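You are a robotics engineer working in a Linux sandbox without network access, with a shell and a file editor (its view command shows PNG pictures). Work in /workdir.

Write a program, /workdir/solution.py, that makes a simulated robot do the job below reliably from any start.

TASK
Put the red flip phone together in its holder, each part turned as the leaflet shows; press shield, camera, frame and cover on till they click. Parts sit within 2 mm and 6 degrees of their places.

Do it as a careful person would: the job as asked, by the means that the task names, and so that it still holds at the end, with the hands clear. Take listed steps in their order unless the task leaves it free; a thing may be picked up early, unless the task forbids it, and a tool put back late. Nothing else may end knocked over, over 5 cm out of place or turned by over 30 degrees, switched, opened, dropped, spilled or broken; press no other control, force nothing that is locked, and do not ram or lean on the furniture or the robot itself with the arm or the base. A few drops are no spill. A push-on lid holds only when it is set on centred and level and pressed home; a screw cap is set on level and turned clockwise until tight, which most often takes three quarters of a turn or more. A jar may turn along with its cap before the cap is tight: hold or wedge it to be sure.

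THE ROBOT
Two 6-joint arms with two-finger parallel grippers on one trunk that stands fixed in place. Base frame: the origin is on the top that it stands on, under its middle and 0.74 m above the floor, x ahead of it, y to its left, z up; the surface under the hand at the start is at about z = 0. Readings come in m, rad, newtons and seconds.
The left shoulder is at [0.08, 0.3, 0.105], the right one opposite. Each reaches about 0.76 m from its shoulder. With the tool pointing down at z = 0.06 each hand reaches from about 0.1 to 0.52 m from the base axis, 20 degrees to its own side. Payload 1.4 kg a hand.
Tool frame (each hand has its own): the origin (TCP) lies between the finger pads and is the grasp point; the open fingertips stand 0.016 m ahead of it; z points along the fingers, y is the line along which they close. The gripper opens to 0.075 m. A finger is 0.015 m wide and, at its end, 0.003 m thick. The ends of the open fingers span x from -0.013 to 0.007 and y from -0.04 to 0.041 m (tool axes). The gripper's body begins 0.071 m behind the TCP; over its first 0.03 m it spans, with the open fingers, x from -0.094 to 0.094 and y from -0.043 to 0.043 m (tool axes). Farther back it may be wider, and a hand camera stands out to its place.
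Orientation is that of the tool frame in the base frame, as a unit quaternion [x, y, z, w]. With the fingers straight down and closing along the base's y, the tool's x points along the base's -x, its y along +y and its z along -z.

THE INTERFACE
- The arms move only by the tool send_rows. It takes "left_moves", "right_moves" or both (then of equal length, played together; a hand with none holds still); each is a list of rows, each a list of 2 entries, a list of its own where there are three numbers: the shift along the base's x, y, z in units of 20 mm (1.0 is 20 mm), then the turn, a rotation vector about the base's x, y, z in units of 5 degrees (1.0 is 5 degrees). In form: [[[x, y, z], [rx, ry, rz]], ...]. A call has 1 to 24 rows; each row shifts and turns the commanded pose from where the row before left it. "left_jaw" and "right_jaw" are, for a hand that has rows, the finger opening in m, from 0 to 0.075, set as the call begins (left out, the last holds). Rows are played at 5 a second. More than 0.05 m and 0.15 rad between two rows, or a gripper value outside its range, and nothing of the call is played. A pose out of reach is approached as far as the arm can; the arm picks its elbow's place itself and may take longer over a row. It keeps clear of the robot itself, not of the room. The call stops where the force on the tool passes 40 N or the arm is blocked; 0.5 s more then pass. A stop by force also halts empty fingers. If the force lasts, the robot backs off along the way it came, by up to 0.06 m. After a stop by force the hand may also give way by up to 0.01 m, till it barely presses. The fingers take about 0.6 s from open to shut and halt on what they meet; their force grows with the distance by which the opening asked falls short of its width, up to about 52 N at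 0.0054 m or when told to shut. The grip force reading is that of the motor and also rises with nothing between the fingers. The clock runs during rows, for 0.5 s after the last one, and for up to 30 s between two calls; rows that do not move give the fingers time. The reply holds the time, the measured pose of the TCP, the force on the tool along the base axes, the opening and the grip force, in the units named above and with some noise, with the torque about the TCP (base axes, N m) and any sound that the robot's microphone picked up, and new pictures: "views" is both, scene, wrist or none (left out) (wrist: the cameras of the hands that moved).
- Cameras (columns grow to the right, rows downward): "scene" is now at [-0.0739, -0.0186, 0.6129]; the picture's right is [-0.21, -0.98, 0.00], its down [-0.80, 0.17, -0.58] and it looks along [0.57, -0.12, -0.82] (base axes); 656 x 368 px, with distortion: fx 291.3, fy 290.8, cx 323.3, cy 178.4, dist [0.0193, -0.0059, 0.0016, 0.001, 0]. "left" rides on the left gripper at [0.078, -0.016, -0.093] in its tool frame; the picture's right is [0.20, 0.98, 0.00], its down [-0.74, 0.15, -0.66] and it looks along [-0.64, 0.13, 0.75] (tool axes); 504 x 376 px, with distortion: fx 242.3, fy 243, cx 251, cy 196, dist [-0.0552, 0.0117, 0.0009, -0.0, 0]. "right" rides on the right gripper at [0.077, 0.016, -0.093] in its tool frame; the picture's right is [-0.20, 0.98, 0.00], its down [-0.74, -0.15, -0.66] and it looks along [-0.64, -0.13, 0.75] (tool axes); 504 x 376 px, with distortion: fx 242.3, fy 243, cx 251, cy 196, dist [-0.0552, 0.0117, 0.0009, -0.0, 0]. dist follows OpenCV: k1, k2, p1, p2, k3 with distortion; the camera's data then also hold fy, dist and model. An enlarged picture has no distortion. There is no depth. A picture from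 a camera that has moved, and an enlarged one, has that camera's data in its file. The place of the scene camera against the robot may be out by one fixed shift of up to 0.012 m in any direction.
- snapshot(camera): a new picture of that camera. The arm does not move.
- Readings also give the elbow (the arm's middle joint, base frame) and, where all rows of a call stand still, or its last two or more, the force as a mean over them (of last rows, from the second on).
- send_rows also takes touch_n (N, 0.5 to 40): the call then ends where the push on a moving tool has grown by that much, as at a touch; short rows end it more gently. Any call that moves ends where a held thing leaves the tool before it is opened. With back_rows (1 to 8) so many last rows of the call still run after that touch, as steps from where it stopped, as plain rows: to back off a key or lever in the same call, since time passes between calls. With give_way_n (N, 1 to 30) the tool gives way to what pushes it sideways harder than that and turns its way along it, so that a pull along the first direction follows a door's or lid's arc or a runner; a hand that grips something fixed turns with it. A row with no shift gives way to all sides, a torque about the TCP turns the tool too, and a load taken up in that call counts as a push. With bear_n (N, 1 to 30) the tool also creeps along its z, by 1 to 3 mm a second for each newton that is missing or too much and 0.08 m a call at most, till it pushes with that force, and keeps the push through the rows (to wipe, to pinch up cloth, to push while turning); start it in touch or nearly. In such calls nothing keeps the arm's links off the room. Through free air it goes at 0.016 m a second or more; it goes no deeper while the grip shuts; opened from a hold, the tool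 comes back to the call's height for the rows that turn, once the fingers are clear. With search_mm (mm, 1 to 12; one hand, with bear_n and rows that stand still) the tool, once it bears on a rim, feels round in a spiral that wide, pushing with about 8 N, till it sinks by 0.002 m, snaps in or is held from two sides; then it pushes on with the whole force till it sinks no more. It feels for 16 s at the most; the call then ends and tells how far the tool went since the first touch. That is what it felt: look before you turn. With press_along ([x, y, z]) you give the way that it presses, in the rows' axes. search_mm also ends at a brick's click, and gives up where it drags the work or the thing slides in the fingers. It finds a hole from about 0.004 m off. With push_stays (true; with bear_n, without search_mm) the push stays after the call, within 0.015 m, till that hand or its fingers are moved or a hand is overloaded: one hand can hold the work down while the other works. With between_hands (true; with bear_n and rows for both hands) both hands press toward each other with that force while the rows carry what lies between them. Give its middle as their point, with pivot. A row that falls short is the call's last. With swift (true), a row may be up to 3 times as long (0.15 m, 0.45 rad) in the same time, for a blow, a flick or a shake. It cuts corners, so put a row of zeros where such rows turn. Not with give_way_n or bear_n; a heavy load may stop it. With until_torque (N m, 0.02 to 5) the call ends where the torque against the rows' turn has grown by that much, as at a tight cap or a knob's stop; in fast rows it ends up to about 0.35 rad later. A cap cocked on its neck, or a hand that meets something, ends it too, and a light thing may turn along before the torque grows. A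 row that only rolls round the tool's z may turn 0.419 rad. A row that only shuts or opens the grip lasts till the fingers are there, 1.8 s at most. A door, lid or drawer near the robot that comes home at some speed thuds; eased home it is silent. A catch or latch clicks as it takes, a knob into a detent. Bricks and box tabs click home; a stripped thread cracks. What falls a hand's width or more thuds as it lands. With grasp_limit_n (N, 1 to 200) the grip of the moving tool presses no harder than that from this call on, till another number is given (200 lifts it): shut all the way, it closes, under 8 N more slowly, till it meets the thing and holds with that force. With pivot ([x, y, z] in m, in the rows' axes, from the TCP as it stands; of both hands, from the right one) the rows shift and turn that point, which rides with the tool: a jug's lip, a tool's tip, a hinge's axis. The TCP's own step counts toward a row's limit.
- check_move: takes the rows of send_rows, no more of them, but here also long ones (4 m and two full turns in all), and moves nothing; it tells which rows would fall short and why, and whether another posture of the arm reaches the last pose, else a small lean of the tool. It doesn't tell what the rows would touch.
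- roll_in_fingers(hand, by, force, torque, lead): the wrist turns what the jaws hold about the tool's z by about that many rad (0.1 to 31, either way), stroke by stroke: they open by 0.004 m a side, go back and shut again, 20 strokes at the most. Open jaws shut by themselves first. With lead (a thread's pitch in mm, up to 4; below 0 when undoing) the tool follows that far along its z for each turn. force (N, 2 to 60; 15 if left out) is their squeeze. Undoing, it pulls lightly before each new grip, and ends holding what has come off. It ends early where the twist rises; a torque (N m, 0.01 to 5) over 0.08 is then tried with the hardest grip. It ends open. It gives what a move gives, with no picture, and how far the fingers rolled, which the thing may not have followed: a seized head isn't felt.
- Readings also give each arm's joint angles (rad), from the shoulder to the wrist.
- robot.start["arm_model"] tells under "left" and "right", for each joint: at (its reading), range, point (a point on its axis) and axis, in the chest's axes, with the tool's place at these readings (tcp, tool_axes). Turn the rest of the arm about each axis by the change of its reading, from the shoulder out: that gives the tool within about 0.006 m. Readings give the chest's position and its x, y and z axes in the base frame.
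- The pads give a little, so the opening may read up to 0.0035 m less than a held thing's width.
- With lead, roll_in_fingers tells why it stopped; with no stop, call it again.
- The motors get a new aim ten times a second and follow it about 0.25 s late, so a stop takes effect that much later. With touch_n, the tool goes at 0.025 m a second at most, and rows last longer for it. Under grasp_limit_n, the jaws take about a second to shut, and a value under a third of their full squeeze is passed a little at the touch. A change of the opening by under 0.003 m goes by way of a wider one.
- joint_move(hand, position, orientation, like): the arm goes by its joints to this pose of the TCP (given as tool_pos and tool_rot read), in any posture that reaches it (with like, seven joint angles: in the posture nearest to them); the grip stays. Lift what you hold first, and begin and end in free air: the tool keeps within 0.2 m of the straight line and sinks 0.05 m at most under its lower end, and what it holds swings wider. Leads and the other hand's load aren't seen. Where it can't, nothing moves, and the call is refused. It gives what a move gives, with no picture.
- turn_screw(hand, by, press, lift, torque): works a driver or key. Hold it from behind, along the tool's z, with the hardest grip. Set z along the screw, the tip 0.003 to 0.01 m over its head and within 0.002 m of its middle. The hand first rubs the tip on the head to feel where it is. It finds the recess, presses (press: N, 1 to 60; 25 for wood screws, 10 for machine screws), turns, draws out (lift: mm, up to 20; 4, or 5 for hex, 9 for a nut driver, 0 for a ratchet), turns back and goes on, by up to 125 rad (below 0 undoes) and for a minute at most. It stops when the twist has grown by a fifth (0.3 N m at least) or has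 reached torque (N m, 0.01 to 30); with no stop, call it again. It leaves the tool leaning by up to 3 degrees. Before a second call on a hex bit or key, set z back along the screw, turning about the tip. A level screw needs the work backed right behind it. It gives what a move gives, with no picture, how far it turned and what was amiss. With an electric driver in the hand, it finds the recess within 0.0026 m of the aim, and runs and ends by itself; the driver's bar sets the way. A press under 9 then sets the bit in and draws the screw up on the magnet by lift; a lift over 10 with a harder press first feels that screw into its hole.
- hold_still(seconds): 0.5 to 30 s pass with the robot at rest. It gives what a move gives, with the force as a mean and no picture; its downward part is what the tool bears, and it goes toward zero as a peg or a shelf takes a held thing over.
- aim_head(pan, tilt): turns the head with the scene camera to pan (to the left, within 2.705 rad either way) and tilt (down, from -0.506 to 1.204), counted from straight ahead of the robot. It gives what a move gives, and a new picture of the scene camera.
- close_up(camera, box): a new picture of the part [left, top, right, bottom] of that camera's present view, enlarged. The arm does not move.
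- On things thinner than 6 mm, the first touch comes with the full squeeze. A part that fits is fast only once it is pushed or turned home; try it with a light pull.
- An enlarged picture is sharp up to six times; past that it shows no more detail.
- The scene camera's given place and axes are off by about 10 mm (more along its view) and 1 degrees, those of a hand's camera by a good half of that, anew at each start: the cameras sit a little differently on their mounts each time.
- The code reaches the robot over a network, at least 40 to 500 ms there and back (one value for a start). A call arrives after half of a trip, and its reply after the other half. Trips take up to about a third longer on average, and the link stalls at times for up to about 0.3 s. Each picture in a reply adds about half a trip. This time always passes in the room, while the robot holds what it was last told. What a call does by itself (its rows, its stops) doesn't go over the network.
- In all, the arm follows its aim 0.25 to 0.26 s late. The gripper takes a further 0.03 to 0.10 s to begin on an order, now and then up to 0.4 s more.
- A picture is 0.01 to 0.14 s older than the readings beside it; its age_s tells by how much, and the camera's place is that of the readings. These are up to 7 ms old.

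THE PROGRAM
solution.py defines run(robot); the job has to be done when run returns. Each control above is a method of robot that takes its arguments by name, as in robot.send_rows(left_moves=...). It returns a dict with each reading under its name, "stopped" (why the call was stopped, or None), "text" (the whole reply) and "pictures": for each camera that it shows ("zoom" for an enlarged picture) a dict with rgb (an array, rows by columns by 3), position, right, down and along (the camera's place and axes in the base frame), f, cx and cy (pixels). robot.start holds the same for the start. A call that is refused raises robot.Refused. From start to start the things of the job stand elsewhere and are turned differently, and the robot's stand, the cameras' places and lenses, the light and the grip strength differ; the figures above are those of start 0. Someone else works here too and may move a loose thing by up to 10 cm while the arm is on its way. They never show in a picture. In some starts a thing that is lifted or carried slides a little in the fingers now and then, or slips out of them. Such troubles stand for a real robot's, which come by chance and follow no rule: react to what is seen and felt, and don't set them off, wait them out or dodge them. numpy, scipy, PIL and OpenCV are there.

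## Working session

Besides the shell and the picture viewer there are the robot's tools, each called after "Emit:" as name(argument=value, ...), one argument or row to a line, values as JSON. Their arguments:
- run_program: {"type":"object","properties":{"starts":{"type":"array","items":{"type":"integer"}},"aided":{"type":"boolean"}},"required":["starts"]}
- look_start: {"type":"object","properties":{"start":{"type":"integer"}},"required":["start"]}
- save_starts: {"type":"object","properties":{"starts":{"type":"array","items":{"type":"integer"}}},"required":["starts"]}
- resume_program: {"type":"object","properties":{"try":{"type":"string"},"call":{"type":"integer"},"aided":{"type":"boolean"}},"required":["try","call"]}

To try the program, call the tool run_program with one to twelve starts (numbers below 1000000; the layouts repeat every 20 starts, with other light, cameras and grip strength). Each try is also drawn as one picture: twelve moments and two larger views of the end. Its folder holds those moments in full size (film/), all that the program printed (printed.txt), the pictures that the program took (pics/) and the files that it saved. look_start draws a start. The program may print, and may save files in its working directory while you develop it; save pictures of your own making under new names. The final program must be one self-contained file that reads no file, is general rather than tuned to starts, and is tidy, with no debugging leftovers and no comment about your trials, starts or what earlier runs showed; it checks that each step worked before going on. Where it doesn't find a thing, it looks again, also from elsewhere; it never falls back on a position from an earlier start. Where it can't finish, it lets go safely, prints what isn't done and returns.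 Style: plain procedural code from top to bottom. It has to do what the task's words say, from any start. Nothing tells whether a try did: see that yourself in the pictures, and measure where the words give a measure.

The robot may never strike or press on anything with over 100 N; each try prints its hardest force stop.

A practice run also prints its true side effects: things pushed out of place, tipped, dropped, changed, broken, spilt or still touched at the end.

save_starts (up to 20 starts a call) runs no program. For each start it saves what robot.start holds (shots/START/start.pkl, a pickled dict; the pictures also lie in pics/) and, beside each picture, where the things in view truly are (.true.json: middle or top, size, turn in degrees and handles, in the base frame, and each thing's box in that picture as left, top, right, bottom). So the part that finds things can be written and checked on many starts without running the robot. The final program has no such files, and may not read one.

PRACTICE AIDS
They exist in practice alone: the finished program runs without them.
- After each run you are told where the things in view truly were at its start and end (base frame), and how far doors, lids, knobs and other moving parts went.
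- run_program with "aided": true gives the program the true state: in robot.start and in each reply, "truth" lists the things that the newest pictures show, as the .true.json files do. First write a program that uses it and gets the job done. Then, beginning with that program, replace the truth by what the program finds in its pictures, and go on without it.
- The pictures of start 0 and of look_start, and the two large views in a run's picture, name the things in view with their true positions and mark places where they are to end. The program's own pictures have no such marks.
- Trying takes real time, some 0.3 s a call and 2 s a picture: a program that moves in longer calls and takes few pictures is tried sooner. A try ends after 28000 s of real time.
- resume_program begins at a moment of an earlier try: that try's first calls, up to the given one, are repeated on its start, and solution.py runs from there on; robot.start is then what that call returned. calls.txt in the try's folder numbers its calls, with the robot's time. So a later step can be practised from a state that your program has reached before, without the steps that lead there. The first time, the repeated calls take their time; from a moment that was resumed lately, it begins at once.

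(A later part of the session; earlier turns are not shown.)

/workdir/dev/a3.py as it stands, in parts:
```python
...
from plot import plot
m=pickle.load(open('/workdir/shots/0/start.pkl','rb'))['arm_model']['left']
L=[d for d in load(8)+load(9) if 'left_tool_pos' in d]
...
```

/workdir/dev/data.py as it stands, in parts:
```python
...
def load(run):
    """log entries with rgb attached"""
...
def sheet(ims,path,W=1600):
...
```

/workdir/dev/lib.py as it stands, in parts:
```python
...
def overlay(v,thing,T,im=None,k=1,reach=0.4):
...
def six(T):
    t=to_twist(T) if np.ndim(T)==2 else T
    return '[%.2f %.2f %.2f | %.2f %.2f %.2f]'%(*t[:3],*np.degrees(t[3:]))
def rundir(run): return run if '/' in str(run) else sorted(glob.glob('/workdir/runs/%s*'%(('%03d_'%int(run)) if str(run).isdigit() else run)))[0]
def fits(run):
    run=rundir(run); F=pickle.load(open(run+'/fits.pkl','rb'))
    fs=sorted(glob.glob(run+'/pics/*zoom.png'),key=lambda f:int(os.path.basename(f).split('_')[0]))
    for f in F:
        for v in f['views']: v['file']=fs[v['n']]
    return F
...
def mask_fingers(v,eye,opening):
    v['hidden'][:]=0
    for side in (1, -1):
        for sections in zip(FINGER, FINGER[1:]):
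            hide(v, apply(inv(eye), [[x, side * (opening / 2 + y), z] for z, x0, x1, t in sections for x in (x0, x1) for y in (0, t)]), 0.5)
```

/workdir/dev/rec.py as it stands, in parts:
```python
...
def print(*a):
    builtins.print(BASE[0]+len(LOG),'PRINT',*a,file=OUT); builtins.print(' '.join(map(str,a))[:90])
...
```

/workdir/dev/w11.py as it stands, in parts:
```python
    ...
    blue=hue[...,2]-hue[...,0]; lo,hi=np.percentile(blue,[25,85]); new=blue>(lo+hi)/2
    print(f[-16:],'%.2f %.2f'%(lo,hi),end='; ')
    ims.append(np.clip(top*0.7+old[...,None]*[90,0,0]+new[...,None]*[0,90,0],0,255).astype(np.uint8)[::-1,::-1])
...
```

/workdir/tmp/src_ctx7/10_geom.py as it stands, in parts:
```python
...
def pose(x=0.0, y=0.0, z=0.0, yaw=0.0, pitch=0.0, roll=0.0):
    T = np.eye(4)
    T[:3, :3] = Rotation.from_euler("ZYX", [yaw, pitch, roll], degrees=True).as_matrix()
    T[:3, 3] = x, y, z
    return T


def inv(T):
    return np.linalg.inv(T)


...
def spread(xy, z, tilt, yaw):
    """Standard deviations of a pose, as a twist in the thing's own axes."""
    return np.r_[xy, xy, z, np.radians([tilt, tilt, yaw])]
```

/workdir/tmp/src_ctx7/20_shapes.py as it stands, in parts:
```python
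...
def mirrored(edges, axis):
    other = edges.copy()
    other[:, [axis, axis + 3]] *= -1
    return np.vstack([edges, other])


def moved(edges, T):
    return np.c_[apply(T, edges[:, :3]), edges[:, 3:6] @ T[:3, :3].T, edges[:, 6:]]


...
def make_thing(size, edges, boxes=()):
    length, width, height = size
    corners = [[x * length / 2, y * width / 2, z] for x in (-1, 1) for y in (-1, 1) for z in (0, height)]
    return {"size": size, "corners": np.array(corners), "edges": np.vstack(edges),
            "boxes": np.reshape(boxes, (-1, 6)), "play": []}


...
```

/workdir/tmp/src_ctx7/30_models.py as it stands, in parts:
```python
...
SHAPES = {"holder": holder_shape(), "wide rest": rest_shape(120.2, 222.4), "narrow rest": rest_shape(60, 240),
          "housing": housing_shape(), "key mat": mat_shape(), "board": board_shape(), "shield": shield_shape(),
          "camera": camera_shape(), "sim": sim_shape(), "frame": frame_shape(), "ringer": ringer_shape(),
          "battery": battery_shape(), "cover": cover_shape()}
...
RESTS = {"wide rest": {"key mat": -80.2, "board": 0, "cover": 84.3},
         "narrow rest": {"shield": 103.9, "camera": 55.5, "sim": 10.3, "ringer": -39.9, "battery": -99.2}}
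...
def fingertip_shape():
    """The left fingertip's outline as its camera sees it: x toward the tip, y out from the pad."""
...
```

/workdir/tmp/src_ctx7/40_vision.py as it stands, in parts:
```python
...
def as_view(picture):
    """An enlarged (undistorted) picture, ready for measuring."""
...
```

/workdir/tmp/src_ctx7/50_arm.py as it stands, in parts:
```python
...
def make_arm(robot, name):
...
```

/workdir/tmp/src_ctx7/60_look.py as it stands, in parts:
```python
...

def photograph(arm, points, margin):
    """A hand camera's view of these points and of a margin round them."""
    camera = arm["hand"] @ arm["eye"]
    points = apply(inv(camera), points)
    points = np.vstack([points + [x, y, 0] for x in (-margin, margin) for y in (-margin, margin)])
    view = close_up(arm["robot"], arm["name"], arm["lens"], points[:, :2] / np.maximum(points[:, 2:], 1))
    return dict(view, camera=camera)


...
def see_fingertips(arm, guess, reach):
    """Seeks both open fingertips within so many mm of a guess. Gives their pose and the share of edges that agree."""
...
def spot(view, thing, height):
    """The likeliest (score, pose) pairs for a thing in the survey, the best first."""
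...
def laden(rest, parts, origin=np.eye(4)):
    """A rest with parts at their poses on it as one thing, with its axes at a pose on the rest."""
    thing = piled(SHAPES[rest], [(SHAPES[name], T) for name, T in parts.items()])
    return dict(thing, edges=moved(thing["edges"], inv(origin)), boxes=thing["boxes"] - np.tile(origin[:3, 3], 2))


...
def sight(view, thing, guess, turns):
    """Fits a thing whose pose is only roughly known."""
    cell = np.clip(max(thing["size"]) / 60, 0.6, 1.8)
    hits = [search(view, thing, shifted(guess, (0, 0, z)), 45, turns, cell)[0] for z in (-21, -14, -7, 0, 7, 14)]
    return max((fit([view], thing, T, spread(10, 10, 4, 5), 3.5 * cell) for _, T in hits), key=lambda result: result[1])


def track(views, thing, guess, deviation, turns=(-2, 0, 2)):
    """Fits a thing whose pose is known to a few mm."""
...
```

```bash
cd /workdir/dev && cat > x1.py <<'E'
from lib import *
def pic(f):
    j=json.load(open(f[:-3]+'json')); j['rgb']=cv2.imread(f)[:,:,::-1]; return j
def stitched(run,n):
    lens=pic(run+'/pics/%03d_scene.png'%n)
    whole = dict(as_view(lens), image=np.zeros((720, 1900, 3), np.float32), hidden=np.zeros((720, 1900), np.uint8), f=1100.0, centre=np.array([950.0, 290.0]))
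    for k in range(1,7):
        tile=as_view(pic(run+'/pics/%03d_zoom.png'%(n+k)))
        scale = whole["f"] / tile["f"]
        warp = np.c_[scale * np.eye(2), whole["centre"] - scale * tile["centre"]]
        cv2.warpAffine(tile["image"], warp, (1900, 720), whole["image"], cv2.INTER_LINEAR, cv2.BORDER_TRANSPARENT)
    return whole
if __name__=='__main__':
    v=stitched('/workdir/runs/035_start86',19)
    hits=spot(v,SHAPES['holder'],0)
    for s,T in hits: print('%.2f'%s,six(T))
    im=overlay(v,SHAPES['holder'],hits[0][1])
    cv2.imwrite('/workdir/tmp/a.png',im[100:600,450:1350,::-1])
E
python3 x1.py; cat ../src/20_shapes.py ../src/30_models.py
```

```text
0.48 [323.40 85.40 0.00 | 0.00 0.00 0.00]
0.35 [354.36 242.29 0.00 | 0.00 0.00 -84.00]
0.31 [339.12 373.98 0.00 | -0.00 -0.00 -172.50]
0.23 [238.76 -53.03 0.00 | 0.00 0.00 174.00]
0.22 [379.31 -193.94 0.00 | 0.00 0.00 96.00]
0.20 [65.40 -364.76 0.00 | -0.00 -0.00 -135.00]
# ---------------------------------------------------------------- what the things look like
# A thing is a table of edge points: place, outward normal, tone, side, layer in a pile.
# The tone weighs the colours so that the inside of an outline is the brighter side.
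# Thing axes: x toward the phone's hinge, y to the left, z up from the thing's underside.

LIGHT = (0.4, 0.4, 0.2)
DARK = (-0.33, -0.34, -0.33)
BLACK = (0.0, -0.3, -0.8)
RED = (1.0, -0.6, -0.3)
BLUE = (-0.9, 0.0, 0.6)
GREEN = (-0.8, 0.3, -0.3)
YELLOW = (0.6, 0.3, -0.9)
WARM = (0.9, 0.1, -0.5)
ALL, NEAR, FAR = 0, 1, -1  # an edge shows always, or only where its wall faces to / from the camera


def rectangle(x, y, length, width, radius=0.0):
    corners = []
    for k, (sx, sy) in enumerate([(1, 1), (-1, 1), (-1, -1), (1, -1)]):
        for a in np.radians(90 * k + np.linspace(0, 90, 5 if radius else 1)):
            corners.append([x + sx * (length / 2 - radius) + radius * np.cos(a),
                            y + sy * (width / 2 - radius) + radius * np.sin(a)])
    return np.array(corners)


def line(a, b, z, tone, side=ALL, step=1.5):
    """Edge points from a to b, with the inside on the left."""
    a, b = np.array(a, float), np.array(b, float)
    length = np.linalg.norm(b - a)
    count = int(length / step + 0.5)
    dx, dy = (b - a) / length
    return np.array([[*(a + (b - a) * (k + 0.75) / (count + 0.5)), z, dy, -dx, 0, *tone, side, 0]
                     for k in range(count)]).reshape(-1, 11)


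def outline(corners, z, tone, side=ALL, step=1.5):
    return np.vstack([line(a, b, z, tone, side, step) for a, b in zip(corners, np.roll(corners, -1, 0))])


def circle(x, y, radius, z, tone, side=ALL, count=12):
    return np.array([[x + radius * np.cos(a), y + radius * np.sin(a), z, np.cos(a), np.sin(a), 0, *tone, side, 0]
                     for a in np.linspace(0, 2 * np.pi, count, endpoint=False)])


def block(corners, bottom, top, tone, step=1.5):
    """The silhouette of an upright prism."""
    return np.vstack([outline(corners, bottom, tone, NEAR, step), outline(corners, top, tone, FAR, step)])


def mirrored(edges, axis):
    other = edges.copy()
    other[:, [axis, axis + 3]] *= -1
    return np.vstack([edges, other])


def moved(edges, T):
    return np.c_[apply(T, edges[:, :3]), edges[:, 3:6] @ T[:3, :3].T, edges[:, 6:]]


def wall(a, b, bottom, top, tone):
    """The silhouette of one side of an upright prism."""
    return np.vstack([line(a, b, bottom, tone, NEAR, 1), line(a, b, top, tone, FAR, 1)])


def box(x, y, length, width, top):
    """A solid that hides what lies behind it, but not its own edges."""
    return [x - length / 2 + 0.15, y - width / 2 + 0.15, 0, x + length / 2 - 0.15, y + width / 2 - 0.15, top - 0.15]


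def make_thing(size, edges, boxes=()):
    length, width, height = size
    corners = [[x * length / 2, y * width / 2, z] for x in (-1, 1) for y in (-1, 1) for z in (0, height)]
    return {"size": size, "corners": np.array(corners), "edges": np.vstack(edges),
            "boxes": np.reshape(boxes, (-1, 6)), "play": []}


def piled(base, parts):
    """One thing made of a base and of the (thing, pose) pairs that lie on it, from the bottom up."""
    edges, boxes = base["edges"], base["boxes"]
    for layer, (thing, T) in enumerate(parts, 1):
        local = apply(inv(T), edges[:, :3])
        covered = (np.abs(local[:, :2]) < np.array(thing["size"][:2]) / 2 + 0.2).all(1) & (local[:, 2] > -3)
        edges = np.vstack([edges[~covered], moved(thing["edges"], T) + layer * np.eye(11)[10]])
        boxes = np.vstack([boxes, thing["boxes"] + np.tile(T[:3, 3], 2)])
    return dict(base, edges=edges, boxes=boxes)


def holder_shape():
    bracket = np.vstack([
        wall((58.5, 15.45), (58.5, 31.5), 10, 16.9, DARK), wall((58.5, 31.5), (42.4, 31.5), 10, 16.9, DARK),
        wall((42.4, 31.5), (42.4, 28.5), 10, 16.9, DARK), wall((55.5, 15.45), (58.5, 15.45), 10, 16.9, DARK),
        line((42.4, 26.5), (52.5, 26.5), 10, DARK, NEAR, 1), line((53.5, 25.5), (53.5, 15.45), 10, DARK, NEAR, 1)])
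    steel = (0.7, 0, -0.7)
    plate = block(rectangle(0.2, 0, 134, 83, 3.9), 5.85, 9.65, steel, 2.5)
    tab = block(rectangle(0, 50, 23.4, 27.7), 1.95, 2.65, steel)
    return make_thing((117, 63, 22), [
        mirrored(mirrored(bracket, 0), 1),
        wall((-58.45, 7.9), (-58.45, -7.9), 10, 17.1, YELLOW),
        mirrored(wall((-55.45, 7.9), (-58.45, 7.9), 10, 17.1, YELLOW), 1),
        plate[np.abs(plate[:, 0]) > 17], mirrored(tab[tab[:, 1] > 47], 1)],
        [solid for x in (-1, 1) for y in (-1, 1)
         for solid in (box(50.45 * x, 29 * y, 16.1, 5, 16.9), box(56 * x, 23.5 * y, 5, 16, 16.9))])


def housing_shape():
    dull, bright = (-1, 0, 0), (1, 0, 0)
    pocket, inner, outer = rectangle(-14, 0, 67, 43), rectangle(0, 0, 101.1, 47, 2), rectangle(0, 0, 103.5, 49.65, 2)
    body = rectangle(0, 0, 106, 52, 4)
    sides = np.vstack([block(body, 7.1, 11.6, RED), outline(body, 0, BLACK, NEAR)])
    return make_thing((106, 52, 13), [
        sides[(sides[:, 0] > -50) | (np.abs(sides[:, 1]) > 11) | (sides[:, 9] == FAR)],
        *[outline(rectangle(-41.55 + 11.01 * i, 13.13 * j, 9.29, 11.32), 10, dull, step=2.5)
          for i in range(4) for j in (-1, 0, 1)],
        outline(rectangle(8.05, 0, 17.92, 37.56), 10, dull), outline(rectangle(44.1, 0, 5.17, 14.16), 11.58, (0, 1, 0)),
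        outline(pocket, 11.5, dull, FAR, 3), outline(pocket, 10, bright, FAR, 3),
        outline(inner, 12.95, dull, FAR, 3), outline(inner, 11.5, bright, FAR, 3),
        outline(outer, 12.95, bright, NEAR, 3), outline(outer, 11.4, dull, NEAR, 3)],
        [box(0, 0, 106, 52, 10), box(56, 0, 6, 30, 13), box(-51.15, 0, 1.2, 49, 12.95), box(51.15, 0, 1.2, 49, 12.95),
         box(0, -24.15, 103, 1.3, 12.95), box(0, 24.15, 103, 1.3, 12.95)])


def mat_shape():
    return make_thing((66, 42, 3.7), [
        outline(rectangle(0, 0, 65.75, 41.85, 1), 3.55, (0, 0, 1), FAR),
        *[circle(-27.42 + 11.02 * i, 13.19 * j, 2.1, 3.7, DARK) for i in range(4) for j in (-1, 0, 1)],
        circle(22, 0, 8.29, 3.7, DARK, count=32), circle(22, 0, 3.41, 3.7, LIGHT),
        mirrored(outline(rectangle(22.18, 15.45, 7.77, 6.23), 3.7, DARK), 1)], [box(0, 0, 65.7, 41.8, 3.55)])


def board_shape():
    plate = rectangle(-6, 0, 11.7, 29.5)
    return make_thing((100, 46, 3), [
        outline(rectangle(0, 0, 100, 46, 2), 1, BLUE), block(rectangle(-31, 0, 28.4, 17.95), 1, 3.1, WARM),
        outline(plate, 2.9, WARM, FAR), outline(plate, 1, (0.5, 0, -0.8), NEAR),
        block(rectangle(22, 6, 16, 20), 1, 2.4, BLACK), outline(rectangle(40, -13, 14.5, 14.5), 3, (1, 0, 0))],
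        [box(0, 0, 100, 46, 1)])


def shield_shape():
    can = rectangle(0, 0, 18.55, 22.55)
    return make_thing((19, 23, 3), [
        outline(can, 2.94, YELLOW, FAR, 0.8), outline(can, 0, YELLOW, NEAR, 2),
        *[circle(5 * i, 7 * j, 0.56, 3.18, DARK, count=8) for i in (-1, 1) for j in (-1, 0, 1)]],
        [box(0, 0, 18.5, 22.5, 2.94)])


def camera_shape():
    return make_thing((11, 11, 6), [
        block(rectangle(0, 0, 10.81, 10.81), 0, 4.24, DARK, 0.8),
        circle(0, 0, 2.39, 5.8, LIGHT, count=36), circle(0, 0, 1.48, 5.8, DARK, count=28)],
        [box(0, 0, 10.8, 10.8, 4.24)])


def sim_shape():
    card = np.array([[12.6, 7.6], [-12.6, 7.6], [-12.6, -7.6], [9.5, -7.6], [12.6, -4.45]])
    return make_thing((25, 15, 0.8), [
        outline(card, 0.8, LIGHT, step=1), outline(rectangle(-8.39, 0, 6.94, 14.04), 0.8, GREEN, step=0.7)])


def frame_shape():
    window = (0, 0.3, 0.8)
    return make_thing((106, 52, 9), [
        outline(rectangle(0, 0, 106, 52, 3.5), 0, BLACK, NEAR), outline(rectangle(0, 0, 106.7, 51.7, 3.5), 7.1, BLACK, FAR),
        outline(rectangle(14.02, 0, 9.23, 30.3), 9.27, LIGHT),
        *[mirrored(circle(x, 21.09, 1.26, 9.22, WARM), 1) for x in (14.02, -47.04)],
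        block(rectangle(-20.05, 0, 50.6, 35.04), 8.82, 5.41, window), block(rectangle(39.95, -13, 14.2, 14.2), 9.25, 4.53, window),
        circle(35.03, 9.57, 10.49, 9.04, DARK, FAR, 32), circle(35.03, 9.57, 10.49, 5.02, LIGHT, FAR, 32)],
        [box(0, -21.8, 106, 8.4, 6.7), box(0, 21.8, 106, 8.4, 6.7), box(-49.8, 0, 6.4, 52, 6.7),
         box(50.2, 0, 5.6, 52, 6.7), box(15, 0, 19, 49, 9)])


def ringer_shape():
    return make_thing((20, 20, 4), [
        circle(0, 0, 8.23, 4, DARK, count=48), circle(0, 0, 3.67, 4, (1, 0, -1), count=32),
        circle(0, 0, 10.08, 3.7, DARK, FAR, 24)], [box(0, 0, 15, 15, 3.7)])


def battery_shape():
    return make_thing((50, 34, 5.7), [
        block(rectangle(0, 0, 50, 34, 1), 0.47, 5.48, (0.8, -0.1, -0.8)),
        outline(rectangle(21.6, 0, 5.27, 32.56), 5.7, (0, 0, 1))], [box(0, 0, 50, 34, 5.48)])


def cover_shape():
    return make_thing((106, 52, 4), [
        outline(rectangle(0, 0, 106, 52, 3.8), 3.6, RED), circle(40.13, -12.96, 3.84, 4, (-1, 0.6, 0.3), NEAR, 24),
        *[outline(rectangle(35.17 + 2.54 * k, 9.61, 1.02, (14, 13.1, 8.1)[abs(k)]), 4, (-1, 0, 0))
          for k in range(-2, 3)]], [box(0, 0, 106, 52, 3.6)])


def rest_shape(length, width):
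    return make_thing((length, width, 13), [block(rectangle(0, 0, length, width, 5.6), 2.57, 3.64, WARM, 2)])


SHAPES = {"holder": holder_shape(), "wide rest": rest_shape(120.2, 222.4), "narrow rest": rest_shape(60, 240),
          "housing": housing_shape(), "key mat": mat_shape(), "board": board_shape(), "shield": shield_shape(),
          "camera": camera_shape(), "sim": sim_shape(), "frame": frame_shape(), "ringer": ringer_shape(),
          "battery": battery_shape(), "cover": cover_shape()}

# Where along its rest a part is laid out.
RESTS = {"wide rest": {"key mat": -80.2, "board": 0, "cover": 84.3},
         "narrow rest": {"shield": 103.9, "camera": 55.5, "sim": 10.3, "ringer": -39.9, "battery": -99.2}}
REST_HEIGHT = 13


def fingertip_shape():
    """The left fingertip's outline as its camera sees it: x toward the tip, y out from the pad."""
    tone = (-0.2, -0.4, -0.6)
    corners = [(-0.11, 1.15), (0, 1.5), (-0.04, 2), (-0.19, 2.45), (-0.6, 2.95), (-1.1, 3.22), (-3, 3.8)]
    edges = np.vstack([line(a, b, 0, tone, step=0.15) for a, b in zip(corners, corners[1:])])
    edges[:, 2] = np.interp(edges[:, 0], [-3, -1.1, -0.6], [3.13, 0.39, 0])
    return np.vstack([edges, line((-0.48, 0.2), (-0.48, 0.75), 0, tone, step=0.15),
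                      line((-3, 0), (-0.7, 0), 0, tone, step=0.25)])


# Sections through a finger in the hand's axes: height, x from, x to, thickness.
FINGER = [(1.7, -0.8, 11, 3.2), (41, -10, 19, 7), (82, -19, 37, 21)]
```

View /workdir/tmp/a.png

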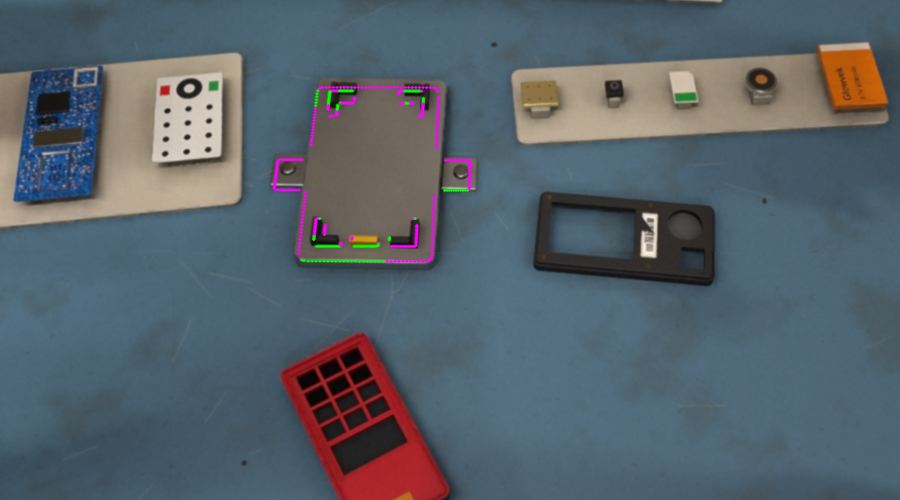

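```bash
cd /workdir/dev && head -20 ../runs/035_start84/calls.txt | cut -c1-150; cat w9.py | head -50; cat data.py; cat ../runs/035_start84/pics/004_zoom.json
```

```text
1 5.4 s send_rows
2 7.2 s send_rows
3 7.4 s close_up
4 7.7 s close_up
5 8.1 s close_up
6 8.3 s close_up
7 14.1 s send_rows
8 15.8 s send_rows
9 15.9 s close_up
10 16.2 s close_up
11 16.7 s close_up
12 17.0 s close_up
13 22.5 s send_rows
14 27.8 s send_rows
15 29.1 s aim_head
16 29.4 s close_up
17 29.7 s close_up
18 29.9 s close_up
19 30.1 s close_up
20 30.4 s close_up
from lib import *
import re
def camera_shape():
    return make_thing((11, 11, 6), [
        block(rectangle(0, 0, 10.81, 10.81), 0, 4.24, DARK, 0.8),
        circle(0, 0, 2.39, 5.8, LIGHT, count=36), circle(0, 0, 1.48, 5.8, DARK, count=28)], [box(0, 0, 10.8, 10.8, 4.24)])
SHAPES['camera']=camera_shape()
name=sys.argv[1]; thing=SHAPES[name]
for run in sys.argv[2:]:
    F={f['call']:f for f in fits(run) if f['key'][1]==thing['size']}; k=0; rows=[]; first=True
    for l in open(rundir(run)+'/out.txt'):
        if '== done' in l: k+=1
        if k==len(PARTS) or list(PARTS)[k]!=name: continue
        if ' shut ' in l: first=True
        if ' raw ' in l:
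            f=F[int(l.split()[0])]; v=fviews(f)[0]; n=[float(x) for x in re.findall(r'-?\d+\.\d+',l)]
            hand=f['T']@from_twist(np.r_[n[1:4],np.radians(n[4:7])])
            if first: held=inv(hand)@f['T']
            dev=spread(2,3,6,6) if first else np.r_[0.02,0.3,3,np.radians([0.5,0.5,0.1])]
            T,share,_=track([v],thing,hand@held,dev,[0]); held=inv(hand)@T
            if first: h0=held
            first=False; t=to_twist(inv(h0)@held); rows.append([share,*t[:3],*np.degrees(t[3:])])
    r=np.array(rows); print(run,len(r),'min',r.min(0),'max',r.max(0))
import numpy as np, cv2, pickle, json, glob, os
def load(run):
    """log entries with rgb attached"""
    run=glob.glob('/workdir/runs/%03d_*'%run)[0] if isinstance(run,int) else run
    L=pickle.load(open(run+'/log.pkl','rb'))
    fs={}
    for f in sorted(glob.glob(run+'/pics/*.png'),key=lambda f:int(os.path.basename(f).split('_')[0])):
        n,c=os.path.basename(f)[:-4].split('_')
        if int(n)>0: fs.setdefault(c,[]).append(f)
    for d in L:
        for c,p in d['pictures'].items():
            p['file']=fs[c].pop(0); p['rgb']=cv2.imread(p['file'])[:,:,::-1].copy()
    return L
def views(L):
    V={}
    for d in L:
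        for c,p in d['pictures'].items():
            V.setdefault(d['tag'],[]).append(p)
    return V
def mosaic(ps,f=None):
    ps=[p for p in ps if 'dist' not in p]
    f=f or max(p['f'] for p in ps)
    B=np.array([[(0-p['cx'])/p['f'],(0-p['cy'])/p['f'],(p['rgb'].shape[1]-1-p['cx'])/p['f'],(p['rgb'].shape[0]-1-p['cy'])/p['f']] for p in ps])*f
    x0,y0=B[:,:2].min(0); x1,y1=B[:,2:].max(0)
    M=np.zeros((int(y1-y0),int(x1-x0),3),np.uint8)
    for p in ps:
        s=f/p['f']; A=np.array([[s,0,-s*p['cx']-x0],[0,s,-s*p['cy']-y0]])
        cv2.warpAffine(p['rgb'],A,M.shape[1::-1],M,cv2.INTER_CUBIC,cv2.BORDER_TRANSPARENT)
    return dict(ps[0],rgb=M,f=f,cx=-x0,cy=-y0)
def sheet(ims,path,W=1600):
    rows=[];cur=[];w=0
    for i in ims:
        if cur and w+i.shape[1]>W: rows.append(cur);cur=[];w=0
        cur.append(i);w+=i.shape[1]
    rows.append(cur)
    W=max(sum(i.shape[1] for i in r) for r in rows)
    out=[]
    for r in rows:
        M=np.zeros((max(i.shape[0] for i in r),W,3),np.uint8);x=0
        for i in r: M[:i.shape[0],x:x+i.shape[1]]=i;x+=i.shape[1]
        out.append(M)
    cv2.imwrite(path,np.vstack(out)[:,:,::-1])
{"position": [0.2185, 0.3698, 0.2219], "right": [0.9231, 0.3844, 0.0115], "down": [0.2788, -0.6896, 0.6684], "along": [0.265, -0.6138, -0.7437], "f": 784.9, "cx": 471.8, "cy": 324.1, "age_s": 0.048}
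```

```bash
cd /workdir/dev && cat > x2.py <<'E'
from x1 import *
nominal = pose(-0.8, 0, 1.7, pitch=-35) @ pose(yaw=180)
S=pickle.load(open('/workdir/shots/0/start.pkl','rb'))
class R: start=S
def replay(run):
    run=rundir(run); fs=sorted(glob.glob(run+'/pics/*.png'),key=lambda f:int(os.path.basename(f).split('_')[0]))[3:]
    fs=fs[:[('scene' in f) for f in fs].index(True)]
    out=[]
    for name in ('left','right'):
        arm=make_arm(R,name)
        while fs:
            used=[]
            def photograph(arm,points,margin):
                used.append(dict(as_view(pic(fs.pop(0))),camera=arm['hand']@arm['eye'])); return used[-1]
            see_fingertips.__globals__['photograph']=photograph
            T0,s0=see_fingertips(arm, arm["hand"] @ nominal @ pose(3), 24)
            T,share=see_fingertips(arm,T0,8)
            print(run[-14:],name,'%.2f %.2f'%(s0,share),six(inv(arm['hand']@nominal)@T0),six(inv(arm['hand']@nominal)@T))
            th=make_thing((0,0,0),[mirrored(moved(fingertip_shape(), pose(y=37.5)), 1)])
            out+= [(v,th,T) for v in used[2:]]
            if share>0.7: break
    return out
if __name__=='__main__':
    ims=[]
    for r in sys.argv[1:]:
        ims+=[cv2.resize(overlay(*o,k=2),(330,300),interpolation=cv2.INTER_AREA) for o in replay(r)]
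    sheet(ims,'/workdir/tmp/a.png',1320)
E
python3 x2.py 035_start8{0,1,2,3,5,6,8} ; python3 x2.py 035_start84 035_start87 035_start89
```

```text
ns/035_start80 left 0.86 0.82 [5.08 -2.49 -4.57 | -0.00 -0.00 -0.34] [5.08 -2.51 -4.35 | -0.00 -0.00 -0.31]
ns/035_start80 right 0.79 0.79 [2.62 -5.85 11.23 | -0.00 0.00 -0.13] [2.59 -5.89 11.26 | 0.00 0.00 -0.16]
ns/035_start81 left 0.80 0.79 [4.07 1.51 -2.80 | 0.00 0.00 0.24] [4.06 1.46 -2.68 | 0.00 0.00 0.24]
ns/035_start81 right 0.74 0.76 [6.63 8.52 -2.24 | -0.00 -0.00 0.65] [6.25 9.21 3.68 | -0.00 -0.00 0.73]
ns/035_start82 left 0.85 0.82 [6.38 -2.58 -3.47 | 0.00 0.00 0.28] [6.34 -2.60 -3.38 | 0.00 0.00 0.29]
ns/035_start82 right 0.87 0.85 [-3.46 4.65 -11.68 | -0.00 0.00 -0.20] [-3.52 4.59 -11.58 | -0.00 0.00 -0.21]
ns/035_start83 left 0.81 0.80 [-0.75 -0.18 -1.23 | 0.00 0.00 0.69] [-0.78 -0.21 -1.15 | 0.00 0.00 0.67]
ns/035_start83 right 0.80 0.79 [4.24 2.35 12.66 | -0.00 -0.00 -0.51] [4.22 2.32 12.67 | -0.00 -0.00 -0.51]
ns/035_start85 left 0.80 0.79 [6.97 2.78 -1.53 | -0.00 0.00 0.66] [6.98 2.77 -1.48 | -0.00 0.00 0.67]
ns/035_start85 right 0.86 0.86 [-0.85 8.90 3.59 | -0.00 0.00 -0.23] [-0.91 8.88 3.64 | -0.00 0.00 -0.25]
ns/035_start86 left 0.80 0.80 [1.40 2.23 3.66 | -0.00 0.00 -0.70] [1.41 2.21 3.73 | -0.00 0.00 -0.71]
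ns/035_start86 right 0.80 0.79 [2.82 -0.83 -2.30 | 0.00 0.00 0.06] [2.79 -0.85 -2.28 | 0.00 0.00 0.06]
ns/035_start88 left 0.82 0.81 [3.87 -2.30 -12.16 | -0.00 0.00 0.39] [3.83 -2.29 -11.92 | 0.00 0.00 0.44]
ns/035_start88 right 0.77 0.77 [10.22 1.04 7.56 | -0.00 0.00 0.19] [10.19 1.02 7.62 | -0.00 0.00 0.21]
ns/035_start84 left 0.83 0.83 [2.32 -2.97 1.14 | -0.00 -0.00 0.13] [1.92 -0.83 -12.56 | 0.00 -0.00 -0.89]
ns/035_start84 right 0.81 0.83 [1.37 -0.56 2.02 | -0.00 0.00 -0.55] [1.36 -0.59 2.06 | -0.00 0.00 -0.55]
ns/035_start87 left 0.85 0.82 [-3.19 -1.62 -10.05 | 0.00 0.00 0.14] [-3.18 -1.64 -9.91 | 0.00 0.00 0.14]
ns/035_start87 right 0.83 0.79 [-2.72 3.29 -7.02 | -0.00 0.00 1.61] [-2.97 3.37 -6.25 | -0.00 0.00 1.93]
ns/035_start89 left 0.82 0.81 [9.32 -3.60 6.56 | 0.00 0.00 -0.60] [9.29 -3.64 6.62 | 0.00 0.00 -0.62]
ns/035_start89 right 0.74 0.74 [2.04 -5.41 -0.12 | -0.00 0.00 0.20] [2.01 -5.45 -0.06 | -0.00 0.00 0.19]
```

View /workdir/tmp/a.png

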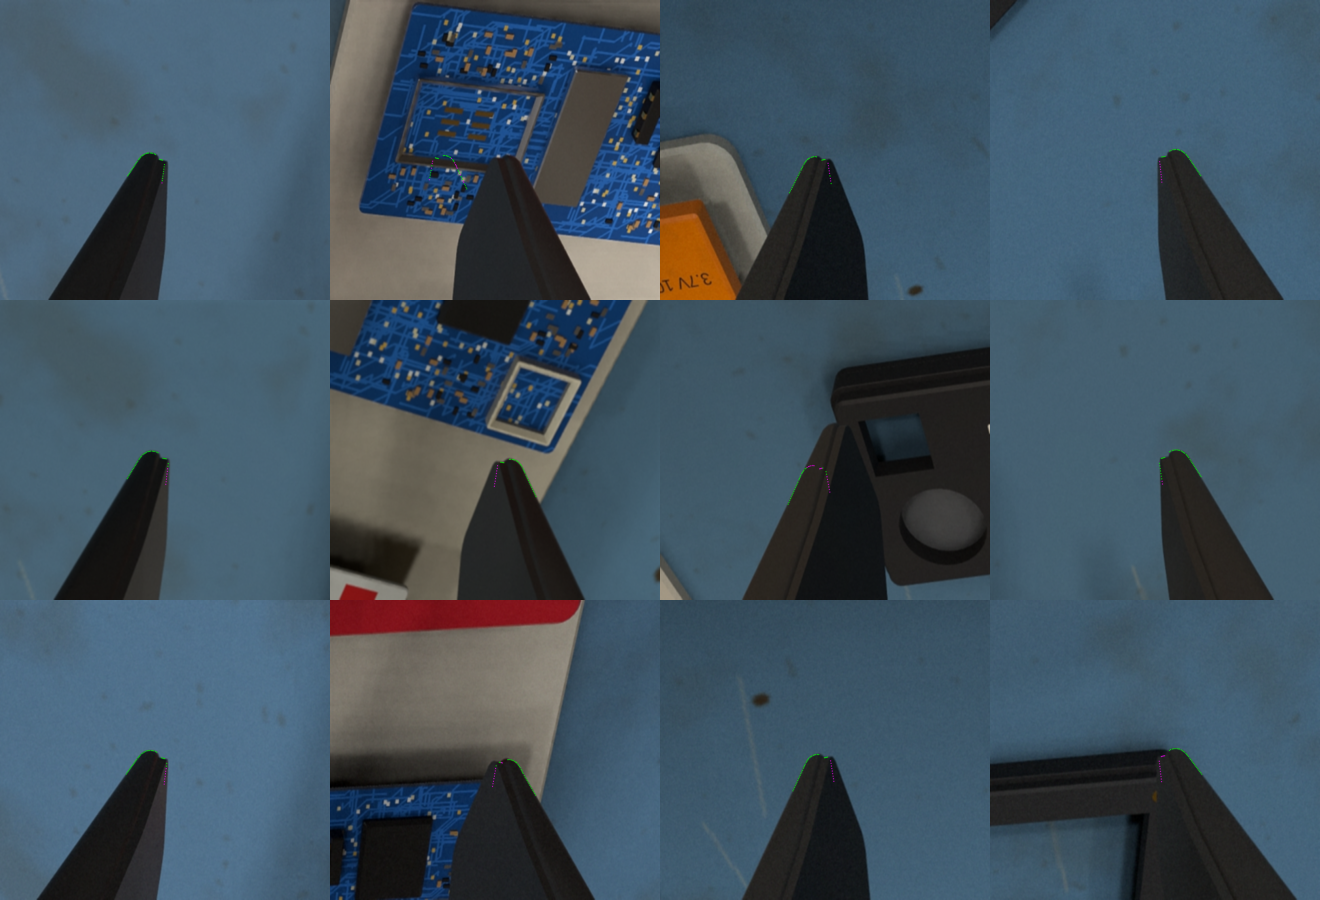

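```bash
cd /workdir/dev && cat > x3.py <<'E'
from lib import *
# x3.py run first last step size
run=rundir(sys.argv[1]); a,b,s,w=map(int,sys.argv[2:6])
fs=[f for f in sorted(glob.glob(run+'/pics/*zoom.png'),key=lambda f:int(os.path.basename(f).split('_')[0])) if a<=int(os.path.basename(f).split('_')[0])<=b][::s]
ims=[]
for f in fs:
    im=cv2.imread(f)[:,:,::-1]; k=w/max(im.shape[:2]); im=cv2.resize(im,None,fx=k,fy=k,interpolation=cv2.INTER_AREA); cv2.putText(im,os.path.basename(f).split('_')[0],(3,12),0,0.45,(255,255,0)); ims.append(im)
sheet(ims,'/workdir/tmp/a.png',1400)
E
python3 x3.py 035_start89 500 600 1 170
```

```text
(no output)
```

View /workdir/tmp/a.png

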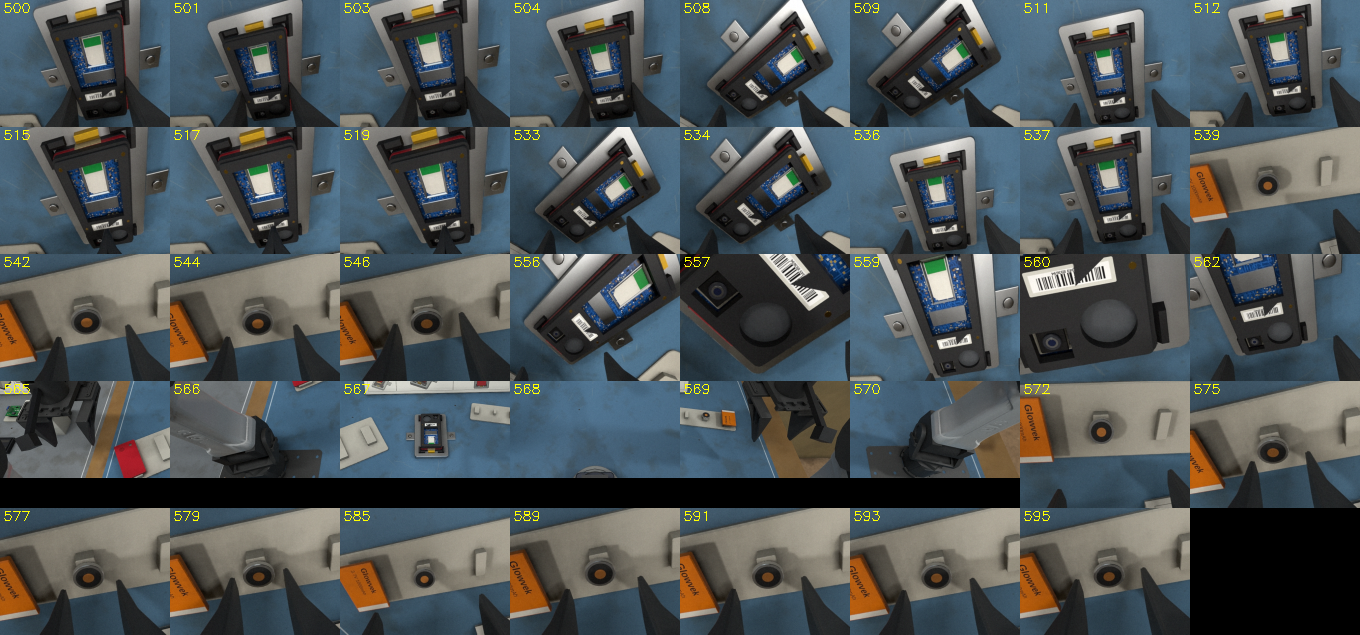

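```bash
cd /workdir/dev && cat > x4.py <<'E'
from x2 import *
run=rundir('035_start89')
S0=dict(S,pictures={k:pic(run+'/pics/000_%s.png'%k) for k in ('left','right','scene')})
class R0: start=S0
arm=make_arm(R0,'right'); eye0=arm['eye']; print(six(eye0),six(make_arm(R,'right')['eye']))
o=replay(run); v,th,T=o[-1]
eye=nominal@inv(T)@v['camera']; print(six(eye))
ims=[]
parts={n:pose(0,RESTS['narrow rest'][n],13) for n in ('ringer','battery')}
for n in (539,542,546,579,595):
    v=as_view(pic(run+'/pics/%03d_zoom.png'%n)); hand=v['camera']@inv(eye0); v['camera']=hand@eye
    mask_fingers(v,eye,75 if n==539 else 38)
    g=laden('narrow rest',parts,parts['ringer'])
    if n==539: T,share,_=sight(v,g,pose(425,-289,13,-10),range(-6,7,2))
    else: T,share,_=track([v],g,T,spread(5,5,1,2))
    T2,s2,_=track([v],SHAPES['ringer'],T,spread(5,10,1,.01))
    print(n,'%.2f'%share,six(T),six(inv(T)@hand),'%.2f'%s2,six(inv(T2)@hand))
    ims.append(overlay(v,g,T))
sheet(ims,'/workdir/tmp/a.png',1520)
E
python3 x4.py; sed -n 536,556p ../runs/035_start89/calls.txt | tr '\n' ';'
```

```text
[-75.45 16.39 109.42 | 112.37 90.93 34.18] [-75.45 15.69 108.93 | 112.01 91.17 34.29]
ns/035_start89 left 0.82 0.81 [9.32 -3.60 6.56 | 0.00 0.00 -0.60] [9.29 -3.64 6.62 | 0.00 0.00 -0.62]
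ns/035_start89 right 0.74 0.74 [2.04 -5.41 -0.12 | -0.00 0.00 0.20] [2.01 -5.45 -0.06 | -0.00 0.00 0.19]
[-73.81 10.23 110.15 | 112.20 91.00 34.33]
539 0.99 [433.37 -286.68 13.85 | 2.20 -1.97 -13.64] [6.55 6.31 42.05 | 1.75 -3.75 3.06] 0.99 [6.15 6.29 42.89 | 1.88 -3.70 3.06]
542 0.99 [432.25 -288.26 13.83 | 1.85 -2.03 -13.71] [-3.60 3.27 16.84 | 1.56 -5.51 0.26] 0.98 [-3.77 3.36 17.06 | 1.29 -5.44 0.27]
546 0.99 [431.67 -289.42 13.81 | 1.86 -2.11 -13.78] [-4.34 1.24 3.24 | 0.13 -5.67 -0.16] 0.98 [-4.60 1.28 3.54 | -0.06 -5.55 -0.15]
579 0.87 [430.67 -288.52 16.44 | 2.82 -1.04 -13.14] [-2.61 0.26 2.83 | -0.53 -9.82 -0.51] 0.98 [-4.46 0.53 4.77 | -0.25 -8.72 -0.53]
595 0.74 [429.46 -289.55 17.74 | 3.42 0.67 -12.96] [-2.25 0.60 3.04 | 0.18 -8.07 -0.44] 0.98 [-5.46 0.88 6.81 | 0.87 -5.78 -0.49]
536 887.8 s send_rows;537 888.1 s close_up;538 892.9 s send_rows;539 896.4 s send_rows;540 896.6 s close_up;541 899.9 s send_rows;542 900.2 s close_up;543 903.5 s send_rows;544 903.8 s close_up;545 907.1 s send_rows;546 907.4 s close_up;547 911.5 s send_rows;548 912.7 s send_rows;549 914.1 s send_rows;550 916.4 s send_rows;551 918.1 s send_rows;552 918.4 s close_up;553 923.1 s send_rows;554 926.1 s send_rows;555 926.4 s close_up;556 929.7 s send_rows;
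```

View /workdir/tmp/a.png

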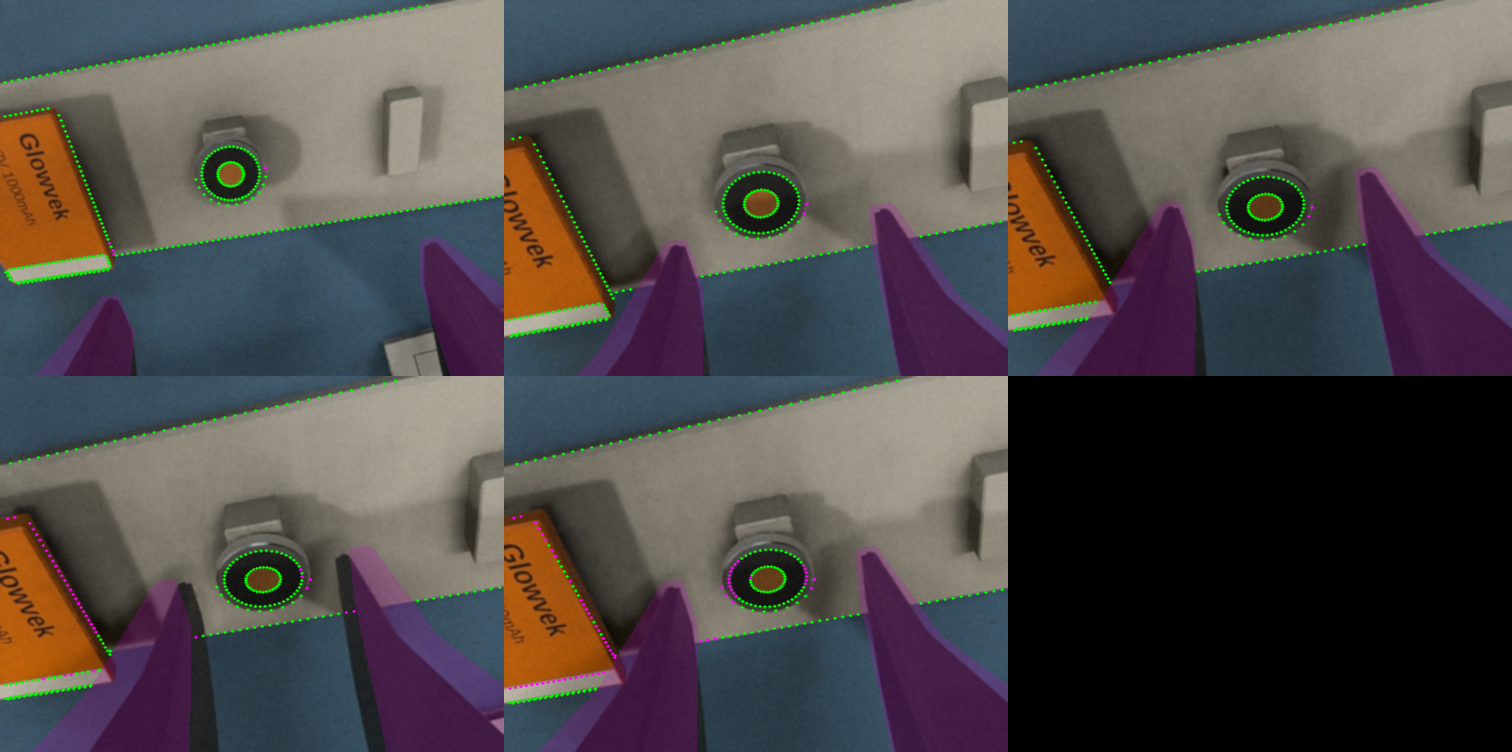

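```bash
cd /workdir/dev && cat > x5.py <<'E'
from lib import *
run=rundir(sys.argv[1]); a,b=map(int,sys.argv[2:4])
fs=sorted(glob.glob(run+'/pics/*zoom.png'),key=lambda f:int(os.path.basename(f).split('_')[0])); n=0; out=[]; t0=0
for l in open(run+'/calls.txt'):
    w=l.split(); t=float(w[1])
    if w[3]=='close_up': n=int(os.path.basename(fs.pop(0)).split('_')[0]); s='[P%d]'%n
    else: s='%s:%s%.1f'%(w[0],w[3][0],t-t0)+' '.join(w[4:])
    t0=t
    if a<=n<=b: out.append(s)
print(' '.join(out))
E
python3 x5.py 035_start89 537 600; cat ../runs/035_start89/printed.txt | head -12; python3 x3.py 035_start89 150 290 2 170
```

```text
[P537] 491:s2.9 [P539] 493:s3.4 494:s3.0 [P542] 496:s3.3 [P544] 498:s3.4 [P546] 500:s3.5 501:s1.3 502:s1.7 503:s2.7 504:s3.8 505:s1.2 506:s1.3 507:s3.2 [P556] [P557] 510:s3.3 [P559] [P560] 513:s1.4 [P562] 515:s4.4 516:a1.2 [P565] [P566] [P567] [P568] [P569] [P570] 523:s10.0 [P572] 525:s4.7 526:s3.4 [P575] 528:s3.3 [P577] 530:s3.3 [P579] 532:s2.6 533:s1.2 534:s1.5 535:s2.1 536:s1.7 [P585] 538:s4.8 539:s3.5 [P589] 541:s3.3 [P591] 543:s3.3 [P593] 545:s3.3 [P595] 547:s4.1 548:s1.2 549:s1.4 550:s2.3 551:s1.7
board: stopped in row 8 (left hand): the held thing left the tool; the commanded pose is now the measured one
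board: the fingers have not shut on the board
board: the fingers have not shut on the board
board: the fingers have not shut on the board
board: the fingers have not shut on the board
board: the fingers have not shut on the board
board: the fingers have not shut on the board
board: the fingers have not shut on the board
ringer: stopped in row 3 (right hand): the held thing left the tool; the commanded pose is now the measured one
ringer: the ringer is not in the hand as it was
ringer: the fingers have not shut on the ringer
ringer: the fingers have not shut on the ringer
```

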